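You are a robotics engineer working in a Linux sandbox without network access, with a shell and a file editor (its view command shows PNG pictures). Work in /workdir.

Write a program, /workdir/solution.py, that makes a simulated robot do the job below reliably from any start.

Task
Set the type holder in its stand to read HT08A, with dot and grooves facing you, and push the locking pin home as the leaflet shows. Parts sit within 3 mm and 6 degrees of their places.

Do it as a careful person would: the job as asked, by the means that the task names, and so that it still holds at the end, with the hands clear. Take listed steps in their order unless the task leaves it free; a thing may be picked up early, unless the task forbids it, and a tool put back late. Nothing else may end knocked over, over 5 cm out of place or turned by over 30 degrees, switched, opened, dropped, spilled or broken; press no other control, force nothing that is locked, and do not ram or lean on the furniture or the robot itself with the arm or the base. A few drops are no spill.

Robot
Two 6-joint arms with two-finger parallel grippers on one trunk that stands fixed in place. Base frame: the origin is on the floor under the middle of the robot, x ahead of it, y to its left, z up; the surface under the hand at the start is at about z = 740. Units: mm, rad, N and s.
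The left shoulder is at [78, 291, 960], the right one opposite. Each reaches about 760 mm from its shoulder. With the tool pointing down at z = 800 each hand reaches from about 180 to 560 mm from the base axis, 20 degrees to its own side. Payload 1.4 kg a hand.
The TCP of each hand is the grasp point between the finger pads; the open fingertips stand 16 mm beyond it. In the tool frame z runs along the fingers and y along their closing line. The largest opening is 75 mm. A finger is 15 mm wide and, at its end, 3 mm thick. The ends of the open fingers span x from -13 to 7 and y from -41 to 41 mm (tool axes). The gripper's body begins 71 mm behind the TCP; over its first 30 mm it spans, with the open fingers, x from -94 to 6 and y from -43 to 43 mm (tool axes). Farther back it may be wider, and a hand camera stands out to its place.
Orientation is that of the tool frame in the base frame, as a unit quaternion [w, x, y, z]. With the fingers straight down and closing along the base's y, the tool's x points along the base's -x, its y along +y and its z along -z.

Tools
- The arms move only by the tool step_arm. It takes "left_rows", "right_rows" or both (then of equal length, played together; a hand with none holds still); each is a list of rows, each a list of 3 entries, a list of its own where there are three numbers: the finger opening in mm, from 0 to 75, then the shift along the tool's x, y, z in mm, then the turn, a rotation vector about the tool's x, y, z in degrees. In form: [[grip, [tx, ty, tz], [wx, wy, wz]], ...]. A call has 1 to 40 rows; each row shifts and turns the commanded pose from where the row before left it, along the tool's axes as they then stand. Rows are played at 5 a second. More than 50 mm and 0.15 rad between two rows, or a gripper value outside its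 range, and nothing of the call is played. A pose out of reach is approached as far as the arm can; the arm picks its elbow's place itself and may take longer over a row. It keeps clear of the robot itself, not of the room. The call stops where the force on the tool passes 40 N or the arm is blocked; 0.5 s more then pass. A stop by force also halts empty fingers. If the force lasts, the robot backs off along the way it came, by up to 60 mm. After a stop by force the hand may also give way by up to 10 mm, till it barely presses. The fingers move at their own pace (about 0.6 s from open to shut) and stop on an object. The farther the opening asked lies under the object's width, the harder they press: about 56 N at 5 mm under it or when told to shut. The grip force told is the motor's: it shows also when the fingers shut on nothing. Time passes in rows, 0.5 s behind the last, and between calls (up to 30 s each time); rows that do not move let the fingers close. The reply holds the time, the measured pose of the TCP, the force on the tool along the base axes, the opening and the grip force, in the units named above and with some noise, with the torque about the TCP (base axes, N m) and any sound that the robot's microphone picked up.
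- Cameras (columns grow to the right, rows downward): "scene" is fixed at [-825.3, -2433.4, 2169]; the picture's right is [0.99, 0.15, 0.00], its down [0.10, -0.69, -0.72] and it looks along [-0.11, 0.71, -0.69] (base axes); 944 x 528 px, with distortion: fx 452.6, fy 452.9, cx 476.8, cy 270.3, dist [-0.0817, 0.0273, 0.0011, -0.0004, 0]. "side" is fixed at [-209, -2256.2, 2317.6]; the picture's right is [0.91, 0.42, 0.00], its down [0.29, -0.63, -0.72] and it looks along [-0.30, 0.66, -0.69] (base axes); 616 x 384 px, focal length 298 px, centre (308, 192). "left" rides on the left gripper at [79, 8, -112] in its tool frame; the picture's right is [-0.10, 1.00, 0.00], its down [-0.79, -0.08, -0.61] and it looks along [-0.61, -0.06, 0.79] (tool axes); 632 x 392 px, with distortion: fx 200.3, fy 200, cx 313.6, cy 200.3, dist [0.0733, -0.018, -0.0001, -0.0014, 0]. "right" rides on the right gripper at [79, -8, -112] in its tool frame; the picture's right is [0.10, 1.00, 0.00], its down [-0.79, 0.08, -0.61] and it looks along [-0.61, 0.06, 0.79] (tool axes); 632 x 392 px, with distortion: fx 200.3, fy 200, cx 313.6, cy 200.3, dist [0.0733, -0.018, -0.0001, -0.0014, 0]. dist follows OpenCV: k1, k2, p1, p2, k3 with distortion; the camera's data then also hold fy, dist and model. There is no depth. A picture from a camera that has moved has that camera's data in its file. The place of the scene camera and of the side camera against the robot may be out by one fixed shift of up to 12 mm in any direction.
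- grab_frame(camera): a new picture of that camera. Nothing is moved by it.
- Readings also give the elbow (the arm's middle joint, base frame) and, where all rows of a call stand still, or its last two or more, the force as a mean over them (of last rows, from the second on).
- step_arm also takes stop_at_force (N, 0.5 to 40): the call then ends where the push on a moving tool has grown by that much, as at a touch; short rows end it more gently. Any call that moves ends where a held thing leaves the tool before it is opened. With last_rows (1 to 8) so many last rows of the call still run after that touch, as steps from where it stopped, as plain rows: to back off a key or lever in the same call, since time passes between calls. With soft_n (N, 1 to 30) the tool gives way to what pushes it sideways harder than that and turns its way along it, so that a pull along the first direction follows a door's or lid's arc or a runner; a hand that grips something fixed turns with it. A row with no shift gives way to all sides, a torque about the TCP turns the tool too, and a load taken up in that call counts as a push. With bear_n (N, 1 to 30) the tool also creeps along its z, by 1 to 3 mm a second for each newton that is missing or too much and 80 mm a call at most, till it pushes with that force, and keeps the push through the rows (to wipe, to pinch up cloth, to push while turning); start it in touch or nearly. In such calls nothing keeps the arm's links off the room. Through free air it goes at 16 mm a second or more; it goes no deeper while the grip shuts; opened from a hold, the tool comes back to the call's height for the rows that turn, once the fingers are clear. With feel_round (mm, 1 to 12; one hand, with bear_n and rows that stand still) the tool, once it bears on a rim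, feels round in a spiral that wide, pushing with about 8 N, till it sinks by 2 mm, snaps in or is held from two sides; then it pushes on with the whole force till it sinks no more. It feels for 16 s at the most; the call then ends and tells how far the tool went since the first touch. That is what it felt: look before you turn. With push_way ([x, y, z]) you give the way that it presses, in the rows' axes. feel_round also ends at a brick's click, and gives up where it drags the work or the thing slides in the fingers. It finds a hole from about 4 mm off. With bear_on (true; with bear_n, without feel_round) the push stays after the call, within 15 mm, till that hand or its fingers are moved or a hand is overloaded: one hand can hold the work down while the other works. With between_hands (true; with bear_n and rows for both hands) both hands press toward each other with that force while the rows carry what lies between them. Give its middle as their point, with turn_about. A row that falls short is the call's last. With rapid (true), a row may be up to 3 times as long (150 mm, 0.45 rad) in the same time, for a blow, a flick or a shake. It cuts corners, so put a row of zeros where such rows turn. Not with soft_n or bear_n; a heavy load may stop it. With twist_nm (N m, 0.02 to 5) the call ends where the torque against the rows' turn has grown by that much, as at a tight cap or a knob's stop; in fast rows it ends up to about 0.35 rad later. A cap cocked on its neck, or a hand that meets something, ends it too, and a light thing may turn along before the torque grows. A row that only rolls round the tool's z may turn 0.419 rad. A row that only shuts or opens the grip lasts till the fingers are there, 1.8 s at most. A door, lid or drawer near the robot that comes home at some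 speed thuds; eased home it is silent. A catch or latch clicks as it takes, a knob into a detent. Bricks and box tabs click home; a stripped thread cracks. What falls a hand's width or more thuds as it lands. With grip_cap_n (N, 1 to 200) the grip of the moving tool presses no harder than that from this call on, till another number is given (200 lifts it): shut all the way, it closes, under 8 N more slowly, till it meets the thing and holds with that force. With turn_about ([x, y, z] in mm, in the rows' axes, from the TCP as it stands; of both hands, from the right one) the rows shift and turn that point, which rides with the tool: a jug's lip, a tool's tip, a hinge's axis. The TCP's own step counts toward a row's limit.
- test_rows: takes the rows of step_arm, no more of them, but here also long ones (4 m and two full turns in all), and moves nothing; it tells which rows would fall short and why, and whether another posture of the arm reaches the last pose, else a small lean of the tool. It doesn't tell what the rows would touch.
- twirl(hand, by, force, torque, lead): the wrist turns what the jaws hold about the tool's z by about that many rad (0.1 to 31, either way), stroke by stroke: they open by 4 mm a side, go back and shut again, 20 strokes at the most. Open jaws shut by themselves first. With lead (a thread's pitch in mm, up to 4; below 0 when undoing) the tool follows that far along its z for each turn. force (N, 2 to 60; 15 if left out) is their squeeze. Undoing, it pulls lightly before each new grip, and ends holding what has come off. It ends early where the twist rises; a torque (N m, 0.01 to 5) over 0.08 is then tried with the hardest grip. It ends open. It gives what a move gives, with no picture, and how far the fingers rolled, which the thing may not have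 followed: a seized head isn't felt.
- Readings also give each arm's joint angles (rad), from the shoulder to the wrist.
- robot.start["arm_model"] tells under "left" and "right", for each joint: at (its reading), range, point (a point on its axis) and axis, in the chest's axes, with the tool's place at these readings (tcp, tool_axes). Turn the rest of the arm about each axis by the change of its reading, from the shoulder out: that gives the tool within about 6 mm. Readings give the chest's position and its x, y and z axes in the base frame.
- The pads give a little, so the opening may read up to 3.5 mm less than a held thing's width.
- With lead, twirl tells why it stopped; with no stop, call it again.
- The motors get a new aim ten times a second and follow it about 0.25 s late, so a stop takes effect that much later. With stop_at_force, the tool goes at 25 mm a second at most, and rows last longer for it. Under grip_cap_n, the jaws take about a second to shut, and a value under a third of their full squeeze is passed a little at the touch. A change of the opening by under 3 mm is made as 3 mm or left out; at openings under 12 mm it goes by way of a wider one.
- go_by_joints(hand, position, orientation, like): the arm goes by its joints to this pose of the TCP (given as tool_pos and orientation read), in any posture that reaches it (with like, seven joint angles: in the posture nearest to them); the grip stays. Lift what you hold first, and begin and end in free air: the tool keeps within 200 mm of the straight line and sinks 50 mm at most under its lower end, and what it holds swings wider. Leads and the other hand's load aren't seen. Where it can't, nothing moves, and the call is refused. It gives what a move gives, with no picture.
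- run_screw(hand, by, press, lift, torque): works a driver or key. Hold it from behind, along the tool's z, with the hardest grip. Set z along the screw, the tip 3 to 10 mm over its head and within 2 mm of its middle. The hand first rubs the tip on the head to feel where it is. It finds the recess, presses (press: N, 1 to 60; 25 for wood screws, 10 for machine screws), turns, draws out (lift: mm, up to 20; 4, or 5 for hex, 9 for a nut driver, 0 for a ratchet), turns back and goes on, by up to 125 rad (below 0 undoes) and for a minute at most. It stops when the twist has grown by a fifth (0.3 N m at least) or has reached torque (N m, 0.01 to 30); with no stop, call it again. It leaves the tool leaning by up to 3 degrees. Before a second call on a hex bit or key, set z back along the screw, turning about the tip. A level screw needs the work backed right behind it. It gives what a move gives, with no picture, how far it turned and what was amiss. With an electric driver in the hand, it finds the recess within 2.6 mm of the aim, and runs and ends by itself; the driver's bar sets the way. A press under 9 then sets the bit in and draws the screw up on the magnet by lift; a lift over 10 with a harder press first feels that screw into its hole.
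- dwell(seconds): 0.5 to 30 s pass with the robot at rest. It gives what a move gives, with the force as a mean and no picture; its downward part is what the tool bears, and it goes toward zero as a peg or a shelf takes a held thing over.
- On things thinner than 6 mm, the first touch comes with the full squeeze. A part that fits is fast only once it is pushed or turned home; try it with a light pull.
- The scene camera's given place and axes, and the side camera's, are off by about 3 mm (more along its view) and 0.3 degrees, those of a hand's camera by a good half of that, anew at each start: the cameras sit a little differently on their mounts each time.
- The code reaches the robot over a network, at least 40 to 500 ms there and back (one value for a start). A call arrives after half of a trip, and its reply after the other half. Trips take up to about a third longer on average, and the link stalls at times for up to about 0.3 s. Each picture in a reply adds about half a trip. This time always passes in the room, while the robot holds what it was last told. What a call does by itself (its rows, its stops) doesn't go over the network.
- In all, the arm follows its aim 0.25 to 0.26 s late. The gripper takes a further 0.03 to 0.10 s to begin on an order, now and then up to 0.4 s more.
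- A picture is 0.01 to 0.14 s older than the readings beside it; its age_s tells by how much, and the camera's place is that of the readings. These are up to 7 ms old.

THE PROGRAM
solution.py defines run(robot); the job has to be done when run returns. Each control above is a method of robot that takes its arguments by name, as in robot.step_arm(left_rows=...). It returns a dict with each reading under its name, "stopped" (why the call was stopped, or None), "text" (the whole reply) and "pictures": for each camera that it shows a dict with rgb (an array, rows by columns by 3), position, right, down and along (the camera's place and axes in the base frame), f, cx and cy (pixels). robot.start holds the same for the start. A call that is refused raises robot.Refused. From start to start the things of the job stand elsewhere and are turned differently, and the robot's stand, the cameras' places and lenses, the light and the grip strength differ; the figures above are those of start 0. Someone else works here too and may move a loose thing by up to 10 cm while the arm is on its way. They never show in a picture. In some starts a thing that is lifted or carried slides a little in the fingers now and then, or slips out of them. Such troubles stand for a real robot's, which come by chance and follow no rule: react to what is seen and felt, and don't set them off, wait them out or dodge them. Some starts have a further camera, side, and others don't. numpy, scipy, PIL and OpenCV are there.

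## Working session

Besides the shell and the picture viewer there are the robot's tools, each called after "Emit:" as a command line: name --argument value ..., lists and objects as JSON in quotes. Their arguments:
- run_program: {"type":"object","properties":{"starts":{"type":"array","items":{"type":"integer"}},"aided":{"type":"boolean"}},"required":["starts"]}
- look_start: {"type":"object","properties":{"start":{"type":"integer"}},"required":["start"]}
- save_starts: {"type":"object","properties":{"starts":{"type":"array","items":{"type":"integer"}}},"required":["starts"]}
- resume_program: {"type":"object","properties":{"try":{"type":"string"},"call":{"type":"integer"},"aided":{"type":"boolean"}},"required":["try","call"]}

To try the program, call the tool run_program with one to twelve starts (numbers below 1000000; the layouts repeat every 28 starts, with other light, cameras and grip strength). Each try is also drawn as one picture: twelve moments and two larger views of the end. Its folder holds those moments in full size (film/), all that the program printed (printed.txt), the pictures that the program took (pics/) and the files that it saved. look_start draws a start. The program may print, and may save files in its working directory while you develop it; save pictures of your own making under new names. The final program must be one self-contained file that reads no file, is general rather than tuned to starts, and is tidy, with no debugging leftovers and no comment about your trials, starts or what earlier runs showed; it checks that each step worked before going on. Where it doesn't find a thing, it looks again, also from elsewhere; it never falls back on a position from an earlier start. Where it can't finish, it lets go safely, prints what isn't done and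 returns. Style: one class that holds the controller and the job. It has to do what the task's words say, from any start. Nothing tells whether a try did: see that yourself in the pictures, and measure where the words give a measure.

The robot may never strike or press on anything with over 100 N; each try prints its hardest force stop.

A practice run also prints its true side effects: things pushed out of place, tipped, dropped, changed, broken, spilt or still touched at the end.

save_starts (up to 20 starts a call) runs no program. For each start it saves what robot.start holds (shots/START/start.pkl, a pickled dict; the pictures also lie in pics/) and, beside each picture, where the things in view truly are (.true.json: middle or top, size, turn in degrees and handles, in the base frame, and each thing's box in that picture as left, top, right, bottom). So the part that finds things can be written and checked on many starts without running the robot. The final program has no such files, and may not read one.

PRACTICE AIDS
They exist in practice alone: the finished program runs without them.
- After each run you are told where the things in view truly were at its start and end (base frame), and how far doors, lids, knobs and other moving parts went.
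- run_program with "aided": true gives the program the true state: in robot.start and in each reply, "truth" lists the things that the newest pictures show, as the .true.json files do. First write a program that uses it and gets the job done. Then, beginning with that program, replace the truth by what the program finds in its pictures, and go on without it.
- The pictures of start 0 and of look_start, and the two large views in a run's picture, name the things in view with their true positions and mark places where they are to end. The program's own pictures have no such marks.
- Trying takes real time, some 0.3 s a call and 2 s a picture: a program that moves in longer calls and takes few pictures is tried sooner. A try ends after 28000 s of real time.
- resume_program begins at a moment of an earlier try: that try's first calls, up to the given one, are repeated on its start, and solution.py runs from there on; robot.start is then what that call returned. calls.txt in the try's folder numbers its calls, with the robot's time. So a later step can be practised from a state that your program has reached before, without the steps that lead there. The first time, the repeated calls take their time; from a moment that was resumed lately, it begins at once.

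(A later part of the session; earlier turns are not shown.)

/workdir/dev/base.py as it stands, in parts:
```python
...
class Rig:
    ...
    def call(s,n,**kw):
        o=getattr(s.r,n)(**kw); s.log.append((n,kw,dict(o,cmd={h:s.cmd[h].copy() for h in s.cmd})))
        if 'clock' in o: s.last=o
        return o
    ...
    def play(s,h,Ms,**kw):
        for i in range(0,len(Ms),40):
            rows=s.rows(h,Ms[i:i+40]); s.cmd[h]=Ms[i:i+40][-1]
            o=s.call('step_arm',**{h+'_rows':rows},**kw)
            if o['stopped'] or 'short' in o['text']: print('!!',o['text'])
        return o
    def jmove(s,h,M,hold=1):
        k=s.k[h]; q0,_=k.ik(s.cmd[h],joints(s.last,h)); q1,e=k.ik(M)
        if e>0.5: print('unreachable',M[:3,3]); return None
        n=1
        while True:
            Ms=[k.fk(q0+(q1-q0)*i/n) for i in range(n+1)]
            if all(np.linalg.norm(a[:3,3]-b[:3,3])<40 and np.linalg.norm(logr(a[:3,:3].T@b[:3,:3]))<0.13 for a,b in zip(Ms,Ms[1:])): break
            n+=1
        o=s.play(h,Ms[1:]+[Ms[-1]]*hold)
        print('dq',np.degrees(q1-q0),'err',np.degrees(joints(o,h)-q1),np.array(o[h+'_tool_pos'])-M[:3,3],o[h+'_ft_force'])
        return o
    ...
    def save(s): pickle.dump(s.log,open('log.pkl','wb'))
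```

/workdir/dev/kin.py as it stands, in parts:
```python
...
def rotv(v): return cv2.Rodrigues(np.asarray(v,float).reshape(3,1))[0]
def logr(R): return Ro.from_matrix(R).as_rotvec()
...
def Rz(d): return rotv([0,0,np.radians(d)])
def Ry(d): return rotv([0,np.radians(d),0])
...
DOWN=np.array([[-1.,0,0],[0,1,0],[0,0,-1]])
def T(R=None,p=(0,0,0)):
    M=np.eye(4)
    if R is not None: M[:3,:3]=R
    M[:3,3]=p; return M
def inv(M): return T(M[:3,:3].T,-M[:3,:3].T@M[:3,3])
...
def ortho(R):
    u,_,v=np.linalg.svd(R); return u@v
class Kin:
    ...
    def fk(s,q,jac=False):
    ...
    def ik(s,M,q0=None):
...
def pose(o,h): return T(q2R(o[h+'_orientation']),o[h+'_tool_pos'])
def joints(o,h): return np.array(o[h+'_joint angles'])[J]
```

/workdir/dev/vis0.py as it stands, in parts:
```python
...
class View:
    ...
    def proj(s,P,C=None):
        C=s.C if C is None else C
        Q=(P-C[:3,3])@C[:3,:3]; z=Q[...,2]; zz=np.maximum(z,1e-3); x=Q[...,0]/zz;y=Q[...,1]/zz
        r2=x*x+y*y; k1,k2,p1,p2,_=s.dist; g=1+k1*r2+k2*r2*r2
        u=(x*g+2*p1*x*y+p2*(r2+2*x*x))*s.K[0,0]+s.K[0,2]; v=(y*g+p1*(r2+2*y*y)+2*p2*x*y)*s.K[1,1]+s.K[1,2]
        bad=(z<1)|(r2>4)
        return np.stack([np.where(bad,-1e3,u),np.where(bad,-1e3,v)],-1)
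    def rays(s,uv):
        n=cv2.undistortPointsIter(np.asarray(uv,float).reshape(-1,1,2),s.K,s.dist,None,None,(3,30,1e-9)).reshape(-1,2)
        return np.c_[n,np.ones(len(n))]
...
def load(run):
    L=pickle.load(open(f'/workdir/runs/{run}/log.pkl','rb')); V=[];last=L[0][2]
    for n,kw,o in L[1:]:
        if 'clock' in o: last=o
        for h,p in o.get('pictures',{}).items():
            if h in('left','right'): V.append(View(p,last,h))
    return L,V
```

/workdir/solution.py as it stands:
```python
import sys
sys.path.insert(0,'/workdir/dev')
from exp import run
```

View /workdir/pics/m.png

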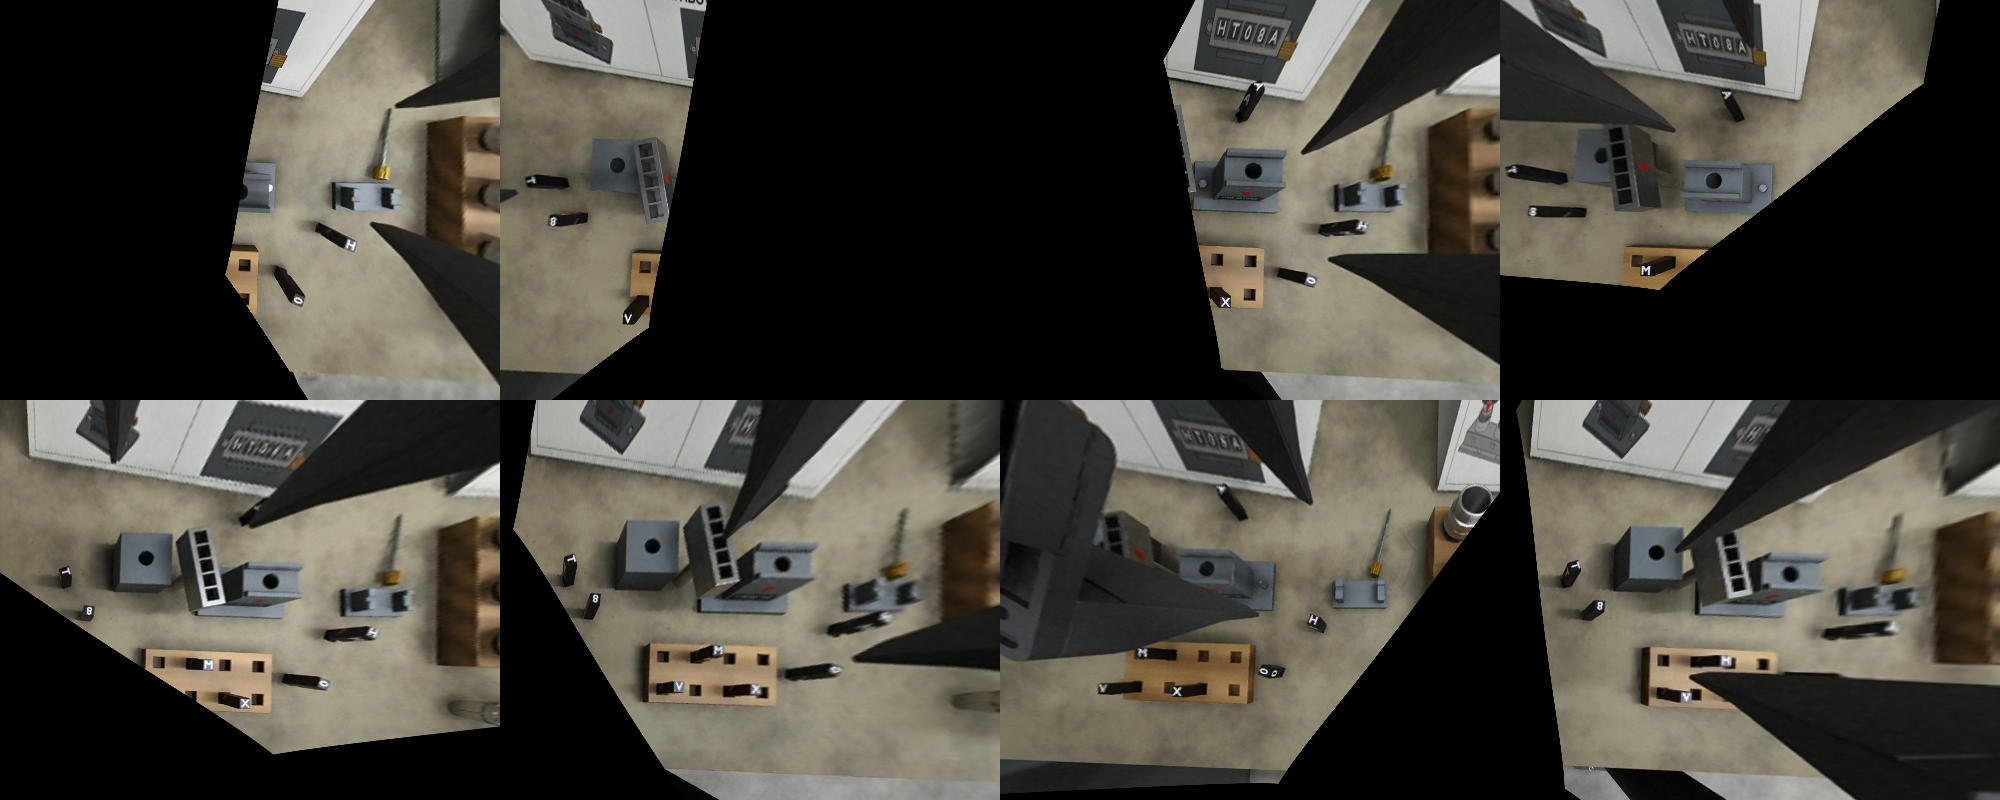

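View /workdir/pics/m2.png

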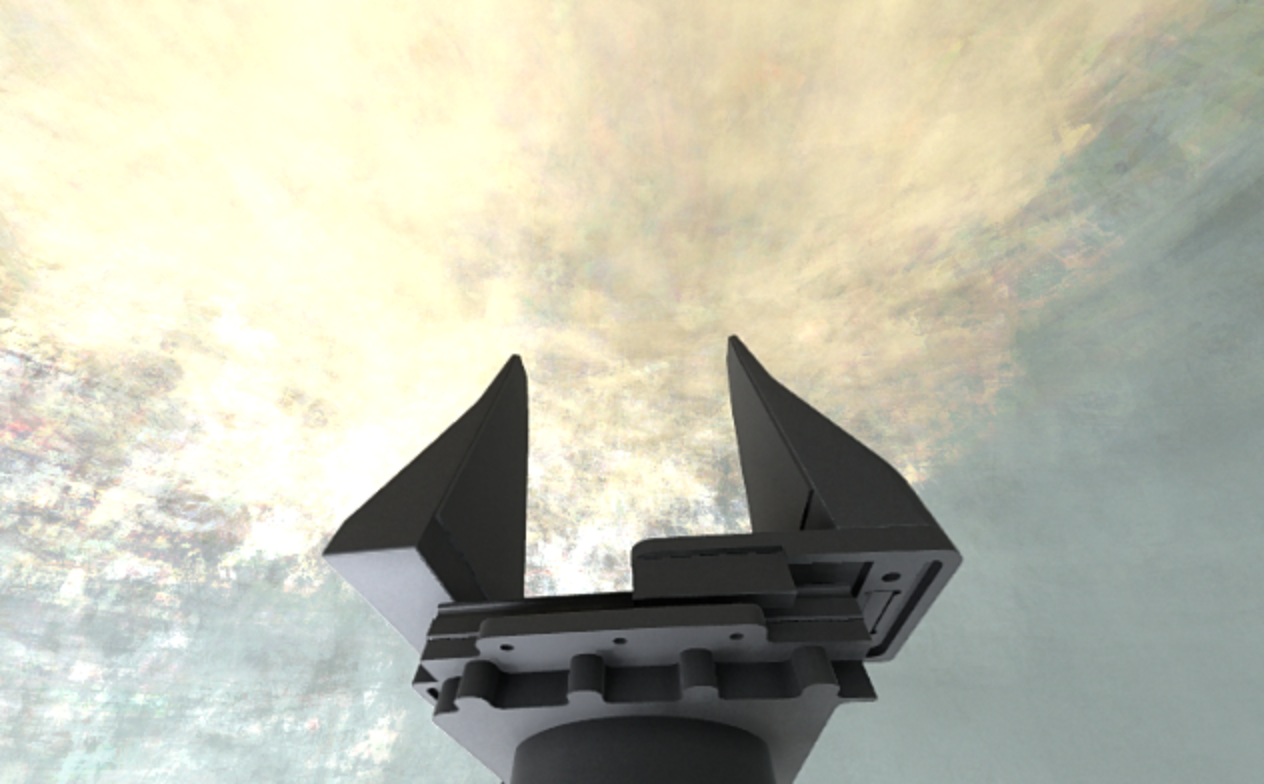

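```bash
cd /workdir; cat > /tmp/a.py <<'E'
import sys;sys.path.insert(0,'/workdir/dev')
from vis0 import *
from scipy.optimize import least_squares
from scipy.sparse import lil_matrix
L,V=load('005_start2')
k=Kin(L[0][2],'left')
A=np.array([(inv(v.tool)@v.C0)[:3,3] for v in V]);B=np.array([(inv(k.fk(v.q))@v.tool)[:3,3] for v in V]);print(A.mean(0),A.std(0),B.mean(0),B.std(0))
res=1.5
X,Y=np.meshgrid(np.arange(150,750,res),np.arange(-300,450,res),indexing='ij');P=np.stack([X,Y,X*0+740],-1)
def prep(v):
    im=cv2.GaussianBlur(v.rgb.astype(np.float32),(0,0),0.8)+3
    l=np.log(im); a=l[...,0]-l[...,1]; b=l[...,1]-l[...,2]
    m=(np.abs(a-0.07)<0.07)&(np.abs(b-0.24)<0.11)&(im.mean(2)>45)
    m=cv2.erode(cv2.morphologyEx(m.astype(np.uint8),cv2.MORPH_OPEN,np.ones((5,5))),np.ones((5,5)))
    v.m=m; v.l=l.mean(2)
def flat(v):
    uv=v.proj(P).astype(np.float32)
    m=cv2.remap(v.m,uv,None,cv2.INTER_NEAREST).astype(np.float32)*(np.linalg.norm(P-v.C[:3,3],axis=-1)<2.2*(v.C[2,3]-740))
    m=m.astype(np.float32)
    l=cv2.remap(v.l,uv,None,cv2.INTER_LINEAR)
    G=lambda s:cv2.GaussianBlur(l*m,(0,0),s)/(cv2.GaussianBlur(m,(0,0),s)+1e-4)
    return np.clip(G(0.8)-G(4),-.04,.04)*m,m
def match(r,half=16):
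    F=[flat(v) for v in V]; out=[]
    for i in range(len(V)):
        fi,mi=F[i]; cov=cv2.blur(mi,(2*half+1,)*2)
        pts=[(a,b) for a in range(half+r,fi.shape[0]-half-r,24) for b in range(half+r,fi.shape[1]-half-r,24) if cov[a,b]>0.85]
        for j in range(i+1,len(V)):
            fj,mj=F[j]; got=[]
            for a,b in pts:
                if mj[a,b]==0: continue
                c=cv2.matchTemplate(fj[a-half-r:a+half+r+1,b-half-r:b+half+r+1],fi[a-half:a+half+1,b-half:b+half+1],cv2.TM_CCORR_NORMED)
                _,mx,_,(x,y)=cv2.minMaxLoc(c)
                if mx>0.7 and 0<x<2*r and 0<y<2*r:
                    dx=0.5*(c[y,x-1]-c[y,x+1])/(c[y,x-1]-2*mx+c[y,x+1]);dy=0.5*(c[y-1,x]-c[y+1,x])/(c[y-1,x]-2*mx+c[y+1,x])
                    p=P[a,b];p2=p+[(y+dy-r)*res,(x+dx-r)*res,0]
                    got.append((p,p2))
            if got:
                g=np.array(got); ri=V[i].rays(V[i].proj(g[:,0]));rj=V[j].rays(V[j].proj(g[:,1]))
                out+=[(i,j,*x,*y) for x,y in zip(ri,rj)]
    return np.array(out)
for v in V: prep(v)
def solve(M,sig):
    I=M[:,0].astype(int);Jx=M[:,1].astype(int)
    C0=np.array([v.C0 for v in V])
    def cams(x):
        x=x.reshape(-1,6); return Ro.from_rotvec(x[:,3:]).as_matrix()@C0[:,:3,:3],C0[:,:3,3]+x[:,:3]
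    def f(x):
        R,p=cams(x)
        def hit(I,r):
            d=np.einsum('nij,nj->ni',R[I],r); return (p[I]+d*((740-p[I,2])/d[:,2])[:,None])[:,:2]
        return np.r_[(hit(I,M[:,2:5])-hit(Jx,M[:,5:8])).ravel()/sig,(x.reshape(-1,6)/[15,15,15,.08,.08,.08]).ravel()]
    x=np.concatenate([np.r_[v.C[:3,3]-v.C0[:3,3],logr(v.C[:3,:3]@v.C0[:3,:3].T)] for v in V]); n=len(M)
    import scipy.sparse as sp
    for it in range(15):
        r=f(x); cols=[]
        # numeric jacobian by pair structure
        R,p=cams(x)
        def hitJ(I,rr):
            d=np.einsum('nij,nj->ni',R[I],rr); t=(740-p[I,2])/d[:,2]; w=d*t[:,None]
            Pm=np.zeros((n,2,3));Pm[:,0,0]=Pm[:,1,1]=1;Pm[:,:,2]=-d[:,:2]/d[:,2:]
            S=np.zeros((n,3,3));S[:,0,1]=w[:,2];S[:,0,2]=-w[:,1];S[:,1,0]=-w[:,2];S[:,1,2]=w[:,0];S[:,2,0]=w[:,1];S[:,2,1]=-w[:,0]
            return np.concatenate([Pm,Pm@S],2)/sig
        Ja=hitJ(I,M[:,2:5]);Jb=-hitJ(Jx,M[:,5:8])
        e=np.linalg.norm(r[:2*n].reshape(-1,2),axis=1); w=np.repeat(1/(1+e**2),2)
        rows=np.repeat(np.arange(2*n),12); c=np.concatenate([I[:,None]*6+np.arange(6),Jx[:,None]*6+np.arange(6)],1)
        Js=sp.csr_matrix((np.concatenate([Ja,Jb],2).ravel(),(rows,np.repeat(c,2,0).ravel())),shape=(2*n,len(x)))
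        pw=np.tile(1/np.array([15,15,15,.08,.08,.08])**2,len(V))
        H=(Js.T@sp.diags(w)@Js).toarray()+np.diag(pw); g=Js.T@(w*r[:2*n])+pw*x
        x=x-np.linalg.solve(H,g)
    R,p=cams(x)
    for v,a,b,cv in zip(V,R,p,np.sqrt(np.diag(np.linalg.inv(H))).reshape(-1,6)): v.C=T(a,b); v.sd=cv
    print(n,np.percentile(e*sig,[50,80,95]))
    return np.bincount(np.r_[I,Jx],minlength=len(V))
for r,sig in((28,4),(14,2),(6,1),(4,.7)):
    M=match(r); c=solve(M,sig); print(c)
pickle.dump([(v.C,n) for v,n in zip(V,c)],open('/tmp/ba5.pkl','wb'))
for v,n in list(zip(V,c))[:25]:
    print(n,v.C[:3,3]-v.C0[:3,3],np.degrees(logr(v.C[:3,:3]@v.C0[:3,:3].T)),np.degrees(v.q))
E
time python3 /tmp/a.py
```

```text
[  79.13    8.23 -111.83] [0.61 0.4  0.26] [ 0.02  0.04 -0.  ] [0.31 0.27 0.3 ]
16559 [0.52 0.94 1.8 ]
[283 532 207 425 674 448 789 493 583 599 542 424 477 891 619 417 653 535 823 412 736 645 258 587 428 200 531 396 318 374 442 741 902 413 506 531 309 807 333 681 625 800
 274 532 614 816 696 430 801 541 574 630 492 675 553 778 445 715 341 822]
17044 [0.44 0.83 1.54]
[340 552 265 547 728 391 885 424 608 497 597 451 386 916 657 453 675 550 781 365 750 619 308 587 457 199 456 394 315 373 431 682 957 373 513 646 399 851 334 710 619 861
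 279 602 714 900 748 450 709 548 577 649 544 726 616 812 433 739 328 812]
15061 [0.4  0.78 1.48]
[298 548 174 441 614 449 727 408 527 521 545 442 402 742 614 376 566 510 742 297 619 554 283 538 366 188 412 324 285 330 404 640 882 338 487 569 337 786 315 612 557 696
 254 519 569 759 612 416 648 525 478 589 413 591 551 689 376 664 305 699]
12207 [0.4  0.79 1.53]
[195 500 158 341 503 332 627 303 550 296 579 279 195 631 400 405 421 452 542 193 525 454 197 524 441 120 289 246 239 197 427 427 710 253 340 524 233 566 228 468 450 656
 171 491 482 670 507 403 441 409 366 473 345 440 498 572 286 647 247 550]
195 [-32.86  10.28 -38.72] [ 0.86 -1.21  0.9 ] [ 30.88  48.82  60.39  53.57  72.99 -60.79]
500 [-15.79  16.55 -51.44] [ 1.2  -2.09  0.22] [ 14.32  31.68  77.92  64.23 114.31  97.  ]
158 [ -5.38   1.58 -41.66] [ 0.57 -1.56  0.9 ] [ 31.11  27.39  96.09  41.6   79.98 -41.31]
341 [-14.87  35.49 -49.4 ] [ 0.85 -2.17  0.33] [ 26.01  55.58  44.81  70.87 100.9   68.53]
503 [  2.59 -31.41 -59.87] [ 1.06 -1.1   0.74] [ -0.17  26.53  76.89  65.6   80.62 -27.22]
332 [ 17.28 -31.96 -52.7 ] [ 0.97 -0.78  0.39] [ -1.6    2.92 110.41  59.19  64.92 -53.11]
627 [ -2.17  57.88 -59.32] [ 0.77 -1.88  0.37] [39.08 41.48 64.29 65.09 93.62 97.29]
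303 [  6.85 -39.11 -46.65] [ 0.35 -0.83  0.59] [ -2.58   5.61 116.83  46.98  75.29 -77.98]
550 [  8.29 -27.05 -52.73] [ 0.47 -2.05  0.7 ] [  0.69  18.79  97.57  45.32  95.   -14.32]
296 [-11.34  10.98 -64.11] [ 2.08 -1.59  0.28] [ 4.41 30.31 77.01 76.89 89.73 90.13]
579 [ 17.62  -5.48 -61.46] [ 1.11 -1.28  0.81] [ -7.68   3.5  106.63  59.99  96.49  56.21]
279 [-11.86 -19.98 -51.24] [ 1.09 -1.67  0.49] [ 1.78 57.3  38.79 74.43 99.58 10.43]
195 [  1.3 -24.5 -49.5] [ 1.59 -1.27  0.3 ] [ 11.69  12.78 102.62  72.31  69.67 -84.8 ]
631 [  6.08  20.78 -68.54] [ 1.13 -2.    0.62] [25.78 35.01 63.48 74.6  88.01 37.59]
400 [-13.38  -0.3  -46.28] [ 0.25 -1.7   0.85] [18.39 43.2  65.2  48.41 92.48  1.89]
405 [ -3.32  -3.1  -48.82] [ 1.89 -1.89  0.25] [ -1.09  33.58  86.17  62.11 101.13  63.6 ]
421 [ 20.53  37.94 -52.87] [ 1.13 -2.59  0.22] [37.59 28.3  93.79 60.62 96.2  68.18]
452 [ -1.57 -36.46 -60.84] [ 0.82 -2.04  0.48] [  0.57  29.79  75.97  66.12  93.79 -36.9 ]
542 [  6.23 -17.33 -59.31] [ 1.61 -1.76  0.18] [-1.2  32.03 77.01 68.81 91.67 13.69]
193 [-22.4  -15.51 -59.86] [ 0.78 -1.51  0.75] [ 19.02  35.01  62.91  72.08  81.07 -64.69]
525 [  9.34  35.87 -53.86] [ 1.4  -1.91  0.42] [28.71 31.   90.93 57.41 87.38 72.99]
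454 [ 17.11  58.89 -65.47] [ 0.22 -2.28  0.41] [50.08 39.48 57.93 72.42 99.81 74.89]
197 [ 11.28  28.78 -51.05] [ 1.32 -2.54  0.1 ] [ 24.52  24.58  96.72  68.53 102.27  87.61]
524 [ 24.93 -23.78 -55.28] [ 0.5  -1.65  0.84] [ -3.78  -0.92 114.82  43.2   89.78  -6.07]
441 [-13.12  -5.08 -48.12] [ 1.57 -1.44  0.52] [-3.21 39.08 75.8  57.52 95.68 62.4 ]
real	0m36.158s
user	0m33.460s
sys	0m1.795s
```

```bash
cd /workdir; python3 - <<'E'
s=open('/tmp/a.py').read()
s=s.replace("return np.r_[(hit(I,M[:,2:5])-hit(Jx,M[:,5:8])).ravel()/sig,","return np.r_[((hit(I,M[:,2:5])-hit(Jx,M[:,5:8]))*(540/(p[I,2]+p[Jx,2]-1480))[:,None]).ravel()/sig,")
s=s.replace("        e=np.linalg.norm(r[:2*n]","        hh=(p[I,2]+p[Jx,2]-1480);Ja*=(540/hh)[:,None,None];Jb*=(540/hh)[:,None,None];Ja[:,:,2]-=r[:2*n].reshape(-1,2)/hh[:,None];Jb[:,:,2]-=r[:2*n].reshape(-1,2)/hh[:,None]\n        e=np.linalg.norm(r[:2*n]")
s=s.replace("; print(c)","").replace("list(zip(V,c))[:25]","list(zip(V,c))[:12]")
open('dev/ba0.py','w').write(s)
E
python3 dev/ba0.py
cat > /tmp/b.py <<'E'
import sys;sys.path.insert(0,'/workdir/dev')
from vis0 import *
from scipy.optimize import least_squares
L,V=load('005_start2');k=Kin(L[0][2],'left');B=pickle.load(open('/tmp/ba5.pkl','rb'))
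X=np.mean([inv(v.tool)@v.C0 for v in V],0);X[:3,:3]=ortho(X[:3,:3])
for v in V: v.qr=k.ik(v.C0@inv(X),v.q)[0]
print('q diff',np.degrees(np.std([v.qr-v.q for v in V],0)))
dq=np.array([v.qr-u.qr for u,v in zip([V[0]]+V,V)])
def grav(q):
    A,Jm,pt,ax=k.fk(q,True); ms=[(1.5,(pt[1]+pt[2])/2,2),(1.0,(pt[2]+pt[3])/2,3),(.4,pt[4],4),(.4,pt[5],5),(.9,A[:3,3]+A[:3,:3]@[-30,0,-95],6)]
    return np.array([sum(m*9.81e-3*np.cross(p-pt[i],[0,0,-1])@ax[i] for m,p,n in ms if i<n) for i in range(6)])
G=np.array([grav(v.qr) for v in V]);print('tau',G.mean(0),G.std(0))
def model(x,i,use):
    v=V[i]; q=v.qr+np.radians(x[4:10]+('g' in use)*x[10:16]*G[i]+('b' in use)*x[16:22]*np.sign(dq[i])+('s' in use)*x[28:34]*(v.qr-k.at))
    return k.fk(q)@X@T(rotv(np.radians(x[25:28])*('m' in use)),x[22:25]*('m' in use))
def res(x,use):
    r=[]
    for i,(C,n) in enumerate(B):
        S=T(Rz(x[3]),[x[0],x[1],0]); Ct=S@C; Ct[:3,3]=(Ct[:3,3]-[400,100,740])*(1+x[2]/100)+[400,100,740]
        A=model(x,i,use); r.append(np.r_[Ct[:3,3]-A[:3,3],4*np.degrees(logr(Ct[:3,:3]@A[:3,:3].T))])
    return np.r_[np.ravel(r),x/np.r_[[100]*4,[5]*6,[2]*12,[2]*3,[.3]*3,[2]*6]*.5]
for use in('','m','gm','bm','gbm','gbms'):
    s=least_squares(res,np.zeros(34),args=(use,),loss='soft_l1');x=s.x;r=s.fun[:360].reshape(-1,6)
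    print(use,'rms',r.std(0)/[1,1,1,4,4,4],'gauge',x[:4],'\n  off',x[4:10],'g',x[10:16],'b',x[16:22],'m',x[22:28],'s',x[28:34])
E
python3 /tmp/b.py
```

```text
[  79.13    8.23 -111.83] [0.61 0.4  0.26] [ 0.02  0.04 -0.  ] [0.31 0.27 0.3 ]
16559 [0.55 0.99 1.87]
18331 [0.48 0.92 1.87]
16967 [0.48 0.92 1.76]
18538 [0.48 0.94 1.81]
319 [-6.   -2.1   2.73] [ 0.73 -1.11  0.9 ] [ 30.88  48.82  60.39  53.57  72.99 -60.79]
651 [ 2.33 -2.34 -1.15] [ 1.03 -2.1   0.26] [ 14.32  31.68  77.92  64.23 114.31  97.  ]
195 [-3.92  1.7   0.74] [ 0.43 -1.52  1.01] [ 31.11  27.39  96.09  41.6   79.98 -41.31]
537 [-3.44 -3.86 -3.43] [ 0.8  -2.15  0.42] [ 26.01  55.58  44.81  70.87 100.9   68.53]
680 [2.71 0.19 1.66] [ 1.03 -1.11  0.82] [ -0.17  26.53  76.89  65.6   80.62 -27.22]
553 [1.01 4.14 2.1 ] [ 1.02 -0.78  0.58] [ -1.6    2.92 110.41  59.19  64.92 -53.11]
908 [-7.14 -2.2  -4.15] [ 0.79 -1.92  0.46] [39.08 41.48 64.29 65.09 93.62 97.29]
541 [2.17 4.81 3.66] [ 0.63 -0.91  0.72] [ -2.58   5.61 116.83  46.98  75.29 -77.98]
659 [ 2.21  1.47 -0.04] [ 0.44 -1.95  0.78] [  0.69  18.79  97.57  45.32  95.   -14.32]
575 [ 2.44  1.15 -2.28] [ 1.95 -1.57  0.34] [ 4.41 30.31 77.01 76.89 89.73 90.13]
692 [ 4.84  3.96 -0.09] [ 1.14 -1.35  0.79] [ -7.68   3.5  106.63  59.99  96.49  56.21]
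470 [ 6.16 -4.04 -0.59] [ 1.05 -1.44  0.67] [ 1.78 57.3  38.79 74.43 99.58 10.43]
q diff [0.05 0.1  0.16 0.08 0.06 0.1 ]
tau [ 0.    9.96  5.77  0.41  0.02 -0.  ] [0.   2.13 0.3  0.27 0.11 0.01]
 rms [0.94 0.95 1.18 0.33 0.2  0.15] gauge [ 13.43 -13.27  -0.44   2.51] 
  off [-0.76 -0.1   0.19 -1.43  1.72  2.09] g [0. 0. 0. 0. 0. 0.] b [0. 0. 0. 0. 0. 0.] m [0. 0. 0. 0. 0. 0.] s [0. 0. 0. 0. 0. 0.]
m rms [0.73 0.76 1.15 0.25 0.17 0.15] gauge [ 24.28 -14.98  -0.46   4.53] 
  off [-2.65  0.03  0.46 -1.68  1.61  2.22] g [ 0. -0. -0.  0.  0.  0.] b [ 0. -0.  0. -0.  0. -0.] m [ 0.91  1.47 -1.07 -0.27  0.18  0.07] s [0. 0. 0. 0. 0. 0.]
gm rms [0.69 0.76 1.15 0.23 0.12 0.14] gauge [ 25.47 -14.96  -0.55   4.85] 
  off [-2.97 -0.44  0.74 -1.59  1.58  2.22] g [ 0.    0.03 -0.06  0.45  0.82  2.62] b [0. 0. 0. 0. 0. 0.] m [ 0.9   0.31  0.11 -0.34  0.2   0.08] s [0. 0. 0. 0. 0. 0.]
bm rms [0.74 0.7  1.12 0.25 0.18 0.12] gauge [ 21.45 -14.42  -0.57   3.99] 
  off [-2.13  0.06  0.47 -1.72  1.61  2.21] g [-0. -0.  0.  0. -0. -0.] b [-0.04 -0.06 -0.05 -0.01 -0.06 -0.09] m [ 0.93  1.45 -0.9  -0.29  0.18  0.07] s [0. 0. 0. 0. 0. 0.]
gbm rms [0.68 0.7  1.1  0.23 0.12 0.11] gauge [ 20.19 -14.18  -0.65   3.88] 
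  off [-2.   -0.62  0.38 -1.61  1.58  2.21] g [-0.    0.05  0.01  0.41  0.72  2.7 ] b [-0.04 -0.1  -0.04 -0.   -0.05 -0.08] m [ 0.93  0.27  0.31 -0.35  0.2   0.08] s [0. 0. 0. 0. 0. 0.]
gbms rms [0.66 0.69 1.09 0.23 0.12 0.11] gauge [ 19.03 -13.95  -0.57   3.74] 
  off [-1.89 -0.84  0.81 -1.66  1.57  2.19] g [ 0.    0.07 -0.04  0.5   1.36  2.16] b [-0.05 -0.1  -0.03 -0.03 -0.06 -0.08] m [ 0.92  0.46 -0.05 -0.3   0.2   0.08] s [ 0.17 -0.16 -0.05  0.2   0.47 -0.01]
```

```bash
cd /workdir; cat > dev/exp.py <<'E'
from base import *
def run(robot):
    a=Rig(robot); h='left'; k=a.k[h]
    M=T(Ry(-20)@DOWN,[480,100,880]); a.jmove(h,M,0)
    def rep(t,o,M): 
        P=pose(o,h); print(t,o['clock'],P[:3,3]-M[:3,3],np.degrees(k.ik(P,joints(o,h))[0]-k.ik(M)[0]),np.array(o[h+'_ft_force']))
    for i in range(4): rep('dwell',a.call('dwell',seconds=0.5),M)
    rep('dwell',a.call('dwell',seconds=5),M)
    for ax in range(3):
        for d in [1]*7+[-1]*7:
            M=M.copy();M[ax,3]+=d
            rep(f'step{ax} {M[ax,3]}',a.play(h,[M]),M)
    for tgt in ([490,110,870],[470,90,890]):
        M=T(Ry(-20)@DOWN,tgt); q=k.ik(M)[0]
        rep('direct',a.play(h,[M,M,M]),M)
        amp=np.radians([.5,.8,.8,1.3,1.3,1.3])
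        Ms=[]
        for i in range(12): Ms+=[k.fk(q+amp*(1-i/12)*(-1)**i)]*2
        rep('dither',a.play(h,Ms+[M,M]),M)
    a.save()
E
```

```text
(no output)
```

Emit:
run_program --starts '[2]'

```text
start 2: the program ran to its end; ended at 59 s after 52 calls; force stops 0; side effects: none; picture: runs/006_start2/film.png
truly, at the start (base frame, mm): type holder middle [479.0, 191.0, 773.0], turned 12.0 degrees; figure eight type middle [427.0, 322.0, 761.0], turned 86.0 degrees; letter a type middle [579.0, 93.0, 761.0], turned -157.0 degrees; letter h type middle [412.0, -34.0, 761.0], turned -109.0 degrees; figure zero type middle [345.0, 25.0, 761.0], turned -19.0 degrees; letter t type middle [476.0, 355.0, 761.0], turned -162.0 degrees; locking pin middle [542.0, -121.0, 745.0], turned 169.0 degrees; knurled nut middle [320.0, -425.0, 752.0], turned -90.0 degrees; large collet middle [315.0, -345.0, 760.0], turned -90.0 degrees; letter v type middle [317.0, 219.0, 767.0], turned -90.0 degrees; letter m type middle [363.0, 173.0, 767.0], turned -90.0 degrees; letter x type middle [317.0, 127.0, 767.0], turned -90.0 degrees; small collet middle [315.0, -280.0, 760.0], turned -90.0 degrees; type block middle [340.0, 150.0, 748.0], turned -90.0 degrees; holder block middle [500.0, 250.0, 759.0], turned -90.0 degrees; medium collet middle [315.0, -215.0, 760.0], turned -90.0 degrees
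truly, at the end (base frame, mm): type holder middle [479.0, 191.0, 773.0], turned 12.0 degrees; figure eight type middle [427.0, 322.0, 761.0], turned 86.0 degrees; letter a type middle [579.0, 93.0, 761.0], turned -157.0 degrees; letter h type middle [412.0, -34.0, 761.0], turned -109.0 degrees; figure zero type middle [345.0, 25.0, 761.0], turned -19.0 degrees; letter t type middle [476.0, 355.0, 761.0], turned -162.0 degrees; locking pin middle [542.0, -121.0, 745.0], turned 169.0 degrees; letter m type middle [363.0, 173.0, 767.0], turned -90.0 degrees; letter x type middle [317.0, 127.0, 767.0], turned -90.0 degrees; type block middle [340.0, 150.0, 748.0], turned -90.0 degrees; holder block middle [500.0, 250.0, 759.0], turned -90.0 degrees; knurled nut middle [320.0, -425.0, 752.0], turned -90.0 degrees; pin rest middle [462.0, -90.0, 752.0], turned -88.0 degrees; letter v type middle [317.0, 219.0, 767.0], turned -90.0 degrees; large collet middle [315.0, -345.0, 760.0], turned -90.0 degrees; small collet middle [315.0, -280.0, 760.0], turned -90.0 degrees
  0.55 -0.25  0.09] [ 4.8 -2.5 -0.3]
step1 105.0 26.9 [-2.6 -0.4 -3.4] [ 0.09  0.48 -0.13  0.52 -0.26  0.08] [ 4.8 -3.1  0.4]
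step1 106.0 27.6 [-2.8 -0.1 -3. ] [ 0.1   0.43 -0.15  0.64 -0.13  0.19] [ 4.6 -2.6  0.1]
step1 107.0 28.4 [-2.   0.3 -2.5] [ 0.02  0.43 -0.25  0.65 -0.07  0.33] [ 5.2 -2.1 -0.6]
step1 106.0 29.2 [-2.4  0.5 -2.5] [ 0.02  0.33 -0.08  0.57 -0.09  0.21] [ 2.1 -1.8 -0.9]
step1 105.0 30.0 [-2.3  1.3 -2.5] [-0.08  0.27  0.02  0.51 -0.12  0.12] [1.4 0.3 0.3]
step1 104.0 30.8 [-2.9  1.3 -2.6] [-0.04  0.15  0.25  0.41 -0.13  0.04] [-0.9  1.  -1.7]
step1 103.0 31.5 [-1.6  1.4 -1.4] [-0.16  0.05  0.16  0.27 -0.28 -0.08] [-2.5  1.5 -0.8]
step1 102.0 32.3 [-1.8  1.  -1.4] [-0.1   0.06  0.16  0.27 -0.28 -0.14] [-3.1  2.5  0.7]
step1 101.0 33.1 [-0.8  0.2  0.3] [-0.04 -0.09  0.05  0.14 -0.23 -0.23] [-2.2  1.4 -0.5]
step1 100.0 33.9 [-0.6 -1.6  1.2] [ 0.11 -0.19  0.05 -0.04 -0.29 -0.09] [-4.2  2.8 -0.9]
step2 881.0 34.6 [-0.5 -1.5  0.3] [ 0.09 -0.14  0.17 -0.22 -0.3  -0.1 ] [-3.4  1.5  0.2]
step2 882.0 35.4 [-0.1 -1.6 -0.3] [ 0.08 -0.01  0.11 -0.28 -0.3  -0.11] [-4.1  3.  -1.6]
step2 883.0 36.2 [ 0.1 -1.1 -0.4] [ 0.01 -0.02  0.15 -0.31 -0.31 -0.07] [-3.2  1.7 -1.1]
step2 884.0 37.0 [ 0.5 -0.9  0.1] [-0.03  0.02 -0.03 -0.18 -0.32 -0.11] [-2.7  2.4 -1.2]
step2 885.0 37.8 [-0.3 -0.5 -0.6] [-0.05 -0.07  0.25 -0.28 -0.37 -0.12] [ 1.  -0.6 -0.9]
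step2 886.0 38.5 [-0.2 -0.5 -1.6] [-0.06 -0.    0.38 -0.47 -0.38 -0.12] [-3.4  1.3 -1.6]
step2 887.0 39.3 [ 0.3 -0.8 -1.5] [-0.03  0.03  0.32 -0.54 -0.32 -0.11] [-3.   1.7 -1. ]
step2 886.0 40.1 [-0.2 -0.3 -1. ] [-0.04 -0.    0.23 -0.27 -0.27 -0.12] [ 2.9 -0.8  0.7]
step2 885.0 40.9 [-2.4  1.  -2.2] [-0.07 -0.04  0.5   0.03 -0.27 -0.1 ] [ 3.6 -2.4  0.3]
step2 884.0 41.6 [-2.3  1.1 -1.4] [-0.1   0.03  0.18  0.37 -0.33 -0.12] [-1.   0.4 -1.3]
step2 883.0 42.4 [-2.5  0.5 -0.6] [-0.02  0.02  0.01  0.56 -0.32 -0.16] [-3.9  1.4 -0.7]
step2 882.0 43.2 [-2.4  0.5  0.4] [-0.03 -0.   -0.18  0.77 -0.32 -0.16] [-4.1  2.5 -0.8]
step2 881.0 44.0 [-2.3  0.8  0.8] [-0.07 -0.03 -0.23  0.84 -0.33 -0.2 ] [ 1.7 -0.8  2.1]
step2 880.0 44.8 [-1.7  0.8  1.3] [-0.1   0.07 -0.51  1.02 -0.33 -0.12] [-3.9  1.3 -0.6]
direct 46.0 [-1.5  1.2  2. ] [-0.04 -0.19 -0.21  0.79  0.15  0.43] [-1.6  0.5  1.6]
dither 51.7 [-1.5  1.1 -2. ] [0.04 0.23 0.01 0.35 0.28 0.16] [ 0.4 -0.4 -1. ]
direct 52.9 [-0.2 -2.6 -1.9] [ 0.13  0.29 -0.04 -0.29 -0.5  -0.15] [-1.2 -1.  -3.5]
dither 58.7 [-1.5  1.9 -1.9] [-0.12  0.01  0.35  0.09 -0.04 -0.19] [ 3.6 -2.1  0.1]
```

```bash
cd /workdir; head -30 runs/006_start2/printed.txt
```

```text
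dq [ 13.26  28.11 -11.06 -34.73   8.86  12.33] err [-0.13 -1.13  1.53  0.28 -0.34 -0.51] [-6.6  3.3  0.8] [-4.2, 2.7, -0.7]
dwell 3.3 [-6.   3.4  1.2] [-0.15 -1.11  1.45  0.22 -0.38 -0.4 ] [-5.1  2.2 -0.1]
dwell 4.3 [-6.   3.3  1.2] [-0.14 -1.1   1.43  0.23 -0.37 -0.39] [-4.7  1.7  0.6]
dwell 5.4 [-5.9  3.3  1.2] [-0.15 -1.08  1.4   0.24 -0.38 -0.39] [-3.2  3.8  0. ]
dwell 6.5 [-5.8  3.3  1.2] [-0.15 -1.06  1.37  0.25 -0.38 -0.4 ] [-4.9  1.2  0.2]
dwell 12.1 [-5.5  3.2  1.2] [-0.16 -0.98  1.25  0.3  -0.38 -0.4 ] [-2.5  1.3 -0.3]
step0 481.0 12.8 [-3.2  2.1  1.2] [-0.14 -0.74  0.91  0.02 -0.33 -0.42] [-3.9  1.8 -0.8]
step0 482.0 13.6 [-1.9  1.1  1. ] [-0.08 -0.45  0.49  0.05 -0.26 -0.38] [-4.5  2.1 -0.2]
step0 483.0 14.4 [-1.5  0.4  1.1] [-0.03 -0.54  0.66 -0.27 -0.23 -0.23] [-4.8  2.4 -0.7]
step0 484.0 15.2 [-0.7 -0.4  1.7] [-0.   -0.46  0.41 -0.25 -0.28 -0.21] [-4.7  1.9 -0.9]
step0 485.0 16.0 [-0.6 -1.   1.6] [ 0.04 -0.54  0.59 -0.51 -0.32 -0.17] [-5.2  2.8 -0.8]
step0 486.0 16.7 [ 0.6 -1.2  1.7] [-0.   -0.27  0.11 -0.3  -0.31 -0.1 ] [-4.9  1.6 -1.6]
step0 487.0 17.5 [ 0.3 -1.4  1.2] [ 0.06 -0.13 -0.01 -0.15 -0.24 -0.04] [-4.6  2.  -0.6]
step0 486.0 18.3 [ 1.2 -1.8  1.4] [ 0.05  0.1  -0.44  0.05 -0.24 -0.05] [-4.7  3.2 -0.4]
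step0 485.0 19.1 [ 0.2 -1.  -0.1] [ 0.02  0.13 -0.19  0.02 -0.27 -0.17] [ 2.  -1.3  0.6]
step0 484.0 19.9 [ 0.  -0.1 -1.2] [-0.07  0.28 -0.23  0.15 -0.29 -0.24] [ 4.4 -2.1  0.5]
step0 483.0 20.6 [-0.6  0.3 -2.4] [-0.08  0.43 -0.24  0.28 -0.29 -0.24] [ 5.6 -3.5 -0.8]
step0 482.0 21.4 [-0.8  0.2 -2.7] [-0.08  0.52 -0.32  0.38 -0.35 -0.33] [ 4.6 -3.  -1.1]
step0 481.0 22.2 [-1.6  0.4 -2.7] [-0.04  0.47 -0.27  0.53 -0.29 -0.28] [ 5.6 -1.8  0. ]
step0 480.0 23.0 [-0.7  0.4 -2.7] [-0.13  0.61 -0.49  0.55 -0.42 -0.36] [ 5.6 -2.8 -0.6]
step1 101.0 23.7 [-2.3  0.9 -3.2] [-0.06  0.54 -0.3   0.75 -0.27 -0.17] [ 5.  -2.5  0.4]
step1 102.0 24.5 [-1.9  0.7 -2.9] [-0.08  0.48 -0.25  0.61 -0.31 -0.08] [ 4.6 -1.9  0.2]
step1 103.0 25.3 [-1.6  0.1 -3.2] [-0.03  0.63 -0.42  0.64 -0.29 -0.03] [ 4.5 -3.4  0. ]
step1 104.0 26.1 [-2.  -0.8 -3.8] [ 0.1   0.67 -0.35  0.55 -0.25  0.09] [ 4.8 -2.5 -0.3]
step1 105.0 26.9 [-2.6 -0.4 -3.4] [ 0.09  0.48 -0.13  0.52 -0.26  0.08] [ 4.8 -3.1  0.4]
step1 106.0 27.6 [-2.8 -0.1 -3. ] [ 0.1   0.43 -0.15  0.64 -0.13  0.19] [ 4.6 -2.6  0.1]
step1 107.0 28.4 [-2.   0.3 -2.5] [ 0.02  0.43 -0.25  0.65 -0.07  0.33] [ 5.2 -2.1 -0.6]
step1 106.0 29.2 [-2.4  0.5 -2.5] [ 0.02  0.33 -0.08  0.57 -0.09  0.21] [ 2.1 -1.8 -0.9]
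step1 105.0 30.0 [-2.3  1.3 -2.5] [-0.08  0.27  0.02  0.51 -0.12  0.12] [1.4 0.3 0.3]
step1 104.0 30.8 [-2.9  1.3 -2.6] [-0.04  0.15  0.25  0.41 -0.13  0.04] [-0.9  1.  -1.7]
```

```bash
cd /workdir; cat > dev/exp.py <<'E'
from base import *
def run(robot):
    a=Rig(robot); h='left'; k=a.k[h]
    M=T(Ry(-20)@DOWN,[480,100,900]); a.jmove(h,M,0)
    D=[]
    def rep(t,o,M): 
        P=pose(o,h); D.append((t,o['clock'],k.ik(M)[0],joints(o,h),M[:3,3].copy(),P[:3,3]))
    for i in range(10): rep('zero',a.play(h,[M]),M)
    for i in range(10):
        M=M.copy();M[2,3]-=0.02; rep('tiny',a.play(h,[M]),M)
    for i in range(30):
        M=M.copy();M[2,3]-=0.3; rep('z',a.play(h,[M]),M)
    q=k.ik(M)[0]
    for j in range(6):
        for d in [.1]*14+[-.1]*20:
            q[j]+=np.radians(d)*(1 if j<3 else 1.5); M=k.fk(q); rep(f'j{j}',a.play(h,[M]),M)
    pickle.dump(D,open('D.pkl','wb'))
E
python3 -c "import matplotlib; print(matplotlib.__version__)"; python3 -c "import numba" ; python3 -c "import torch"; which gcc g++ cc; pip list 2>/dev/null
```

```text
Traceback (most recent call last):
  File "<string>", line 1, in <module>
    import matplotlib; print(matplotlib.__version__)
    ^^^^^^^^^^^^^^^^^
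ModuleNotFoundError: No module named 'matplotlib'
Traceback (most recent call last):
  File "<string>", line 1, in <module>
    import numba
ModuleNotFoundError: No module named 'numba'
Traceback (most recent call last):
  File "<string>", line 1, in <module>
    import torch
ModuleNotFoundError: No module named 'torch'
which: no gcc in (/usr/local/sbin:/usr/local/bin:/usr/sbin:/usr/bin:/sbin:/bin)
which: no g++ in (/usr/local/sbin:/usr/local/bin:/usr/sbin:/usr/bin:/sbin:/bin)
which: no cc in (/usr/local/sbin:/usr/local/bin:/usr/sbin:/usr/bin:/sbin:/bin)
```

Emit:
run_program --starts '[2]'

```text
start 2: the program ran to its end; ended at 200 s after 255 calls; force stops 0; side effects: none; picture: runs/007_start2/film.png
truly, at the start (base frame, mm): type holder middle [479.0, 191.0, 773.0], turned 12.0 degrees; figure eight type middle [427.0, 322.0, 761.0], turned 86.0 degrees; letter a type middle [579.0, 93.0, 761.0], turned -157.0 degrees; letter h type middle [412.0, -34.0, 761.0], turned -109.0 degrees; figure zero type middle [345.0, 25.0, 761.0], turned -19.0 degrees; letter t type middle [476.0, 355.0, 761.0], turned -162.0 degrees; locking pin middle [542.0, -121.0, 745.0], turned 169.0 degrees; knurled nut middle [320.0, -425.0, 752.0], turned -90.0 degrees; large collet middle [315.0, -345.0, 760.0], turned -90.0 degrees; letter v type middle [317.0, 219.0, 767.0], turned -90.0 degrees; letter m type middle [363.0, 173.0, 767.0], turned -90.0 degrees; letter x type middle [317.0, 127.0, 767.0], turned -90.0 degrees; small collet middle [315.0, -280.0, 760.0], turned -90.0 degrees; type block middle [340.0, 150.0, 748.0], turned -90.0 degrees; holder block middle [500.0, 250.0, 759.0], turned -90.0 degrees; medium collet middle [315.0,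 -215.0, 760.0], turned -90.0 degrees
truly, at the end (base frame, mm): type holder middle [479.0, 191.0, 773.0], turned 12.0 degrees; figure eight type middle [427.0, 322.0, 761.0], turned 86.0 degrees; letter a type middle [579.0, 93.0, 761.0], turned -157.0 degrees; letter h type middle [412.0, -34.0, 761.0], turned -109.0 degrees; figure zero type middle [345.0, 25.0, 761.0], turned -19.0 degrees; letter t type middle [476.0, 355.0, 761.0], turned -162.0 degrees; locking pin middle [542.0, -121.0, 745.0], turned 169.0 degrees; letter m type middle [363.0, 173.0, 767.0], turned -90.0 degrees; holder block middle [500.0, 250.0, 759.0], turned -90.0 degrees; letter x type middle [317.0, 127.0, 767.0], turned -90.0 degrees; type block middle [340.0, 150.0, 748.0], turned -90.0 degrees; knurled nut middle [320.0, -425.0, 752.0], turned -90.0 degrees; large collet middle [315.0, -345.0, 760.0], turned -90.0 degrees; pin rest middle [462.0, -90.0, 752.0], turned -88.0 degrees; letter v type middle [317.0, 219.0, 767.0], turned -90.0 degrees; small collet middle [315.0, -280.0, 760.0], turned -90.0 degrees
dq [ 13.26  27.35 -14.42 -30.62   8.86  12.33] err [-0.18 -0.49  0.58  1.1  -1.03 -0.91] [-6.4  2.7 -0.1] [-2.0, 1.5, -0.3]
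```

```bash
cd /workdir; cat > dev/plot.py <<'E'
import cv2,numpy as np
COL=[(255,0,0),(0,0,255),(0,150,0),(200,0,200),(0,150,200),(0,0,0)]
def plot(panels,out,W=1600,H=200,titles=None):
    ims=[]
    for pi,ys in enumerate(panels):
        im=np.full((H,W,3),255,np.uint8); a=np.concatenate([np.ravel(y) for y in ys]); lo,hi=np.nanmin(a),np.nanmax(a)+1e-9
        for c,y in zip(COL,ys):
            p=np.c_[np.linspace(50,W-5,len(y)),H-8-(np.array(y)-lo)/(hi-lo)*(H-16)]
            cv2.polylines(im,[np.int32(p*16)],False,c,1,cv2.LINE_AA,4)
            for x in p: cv2.circle(im,tuple(np.int32(x)),1,c,-1)
        cv2.putText(im,f'{hi:.2f}',(0,14),0,.45,0,1);cv2.putText(im,f'{lo:.2f}',(0,H-4),0,.45,0,1)
        if titles: cv2.putText(im,titles[pi],(0,H//2),0,.5,0,1)
        im[-1]=0; ims.append(im)
    cv2.imwrite(out,np.vstack(ims))
E
python3 -c "
import sys;sys.path.insert(0,'dev')
from plot import *
import pickle
D=pickle.load(open('runs/007_start2/D.pkl','rb'))
c=np.degrees([d[2] for d in D]);m=np.degrees([d[3] for d in D]);pc=np.array([d[4] for d in D]);pm=np.array([d[5] for d in D])
plot([[c[:,j],m[:,j]] for j in range(6)]+[list((pm-pc).T)],'pics/m.png',H=170)
"
```

```text
(no output)
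```

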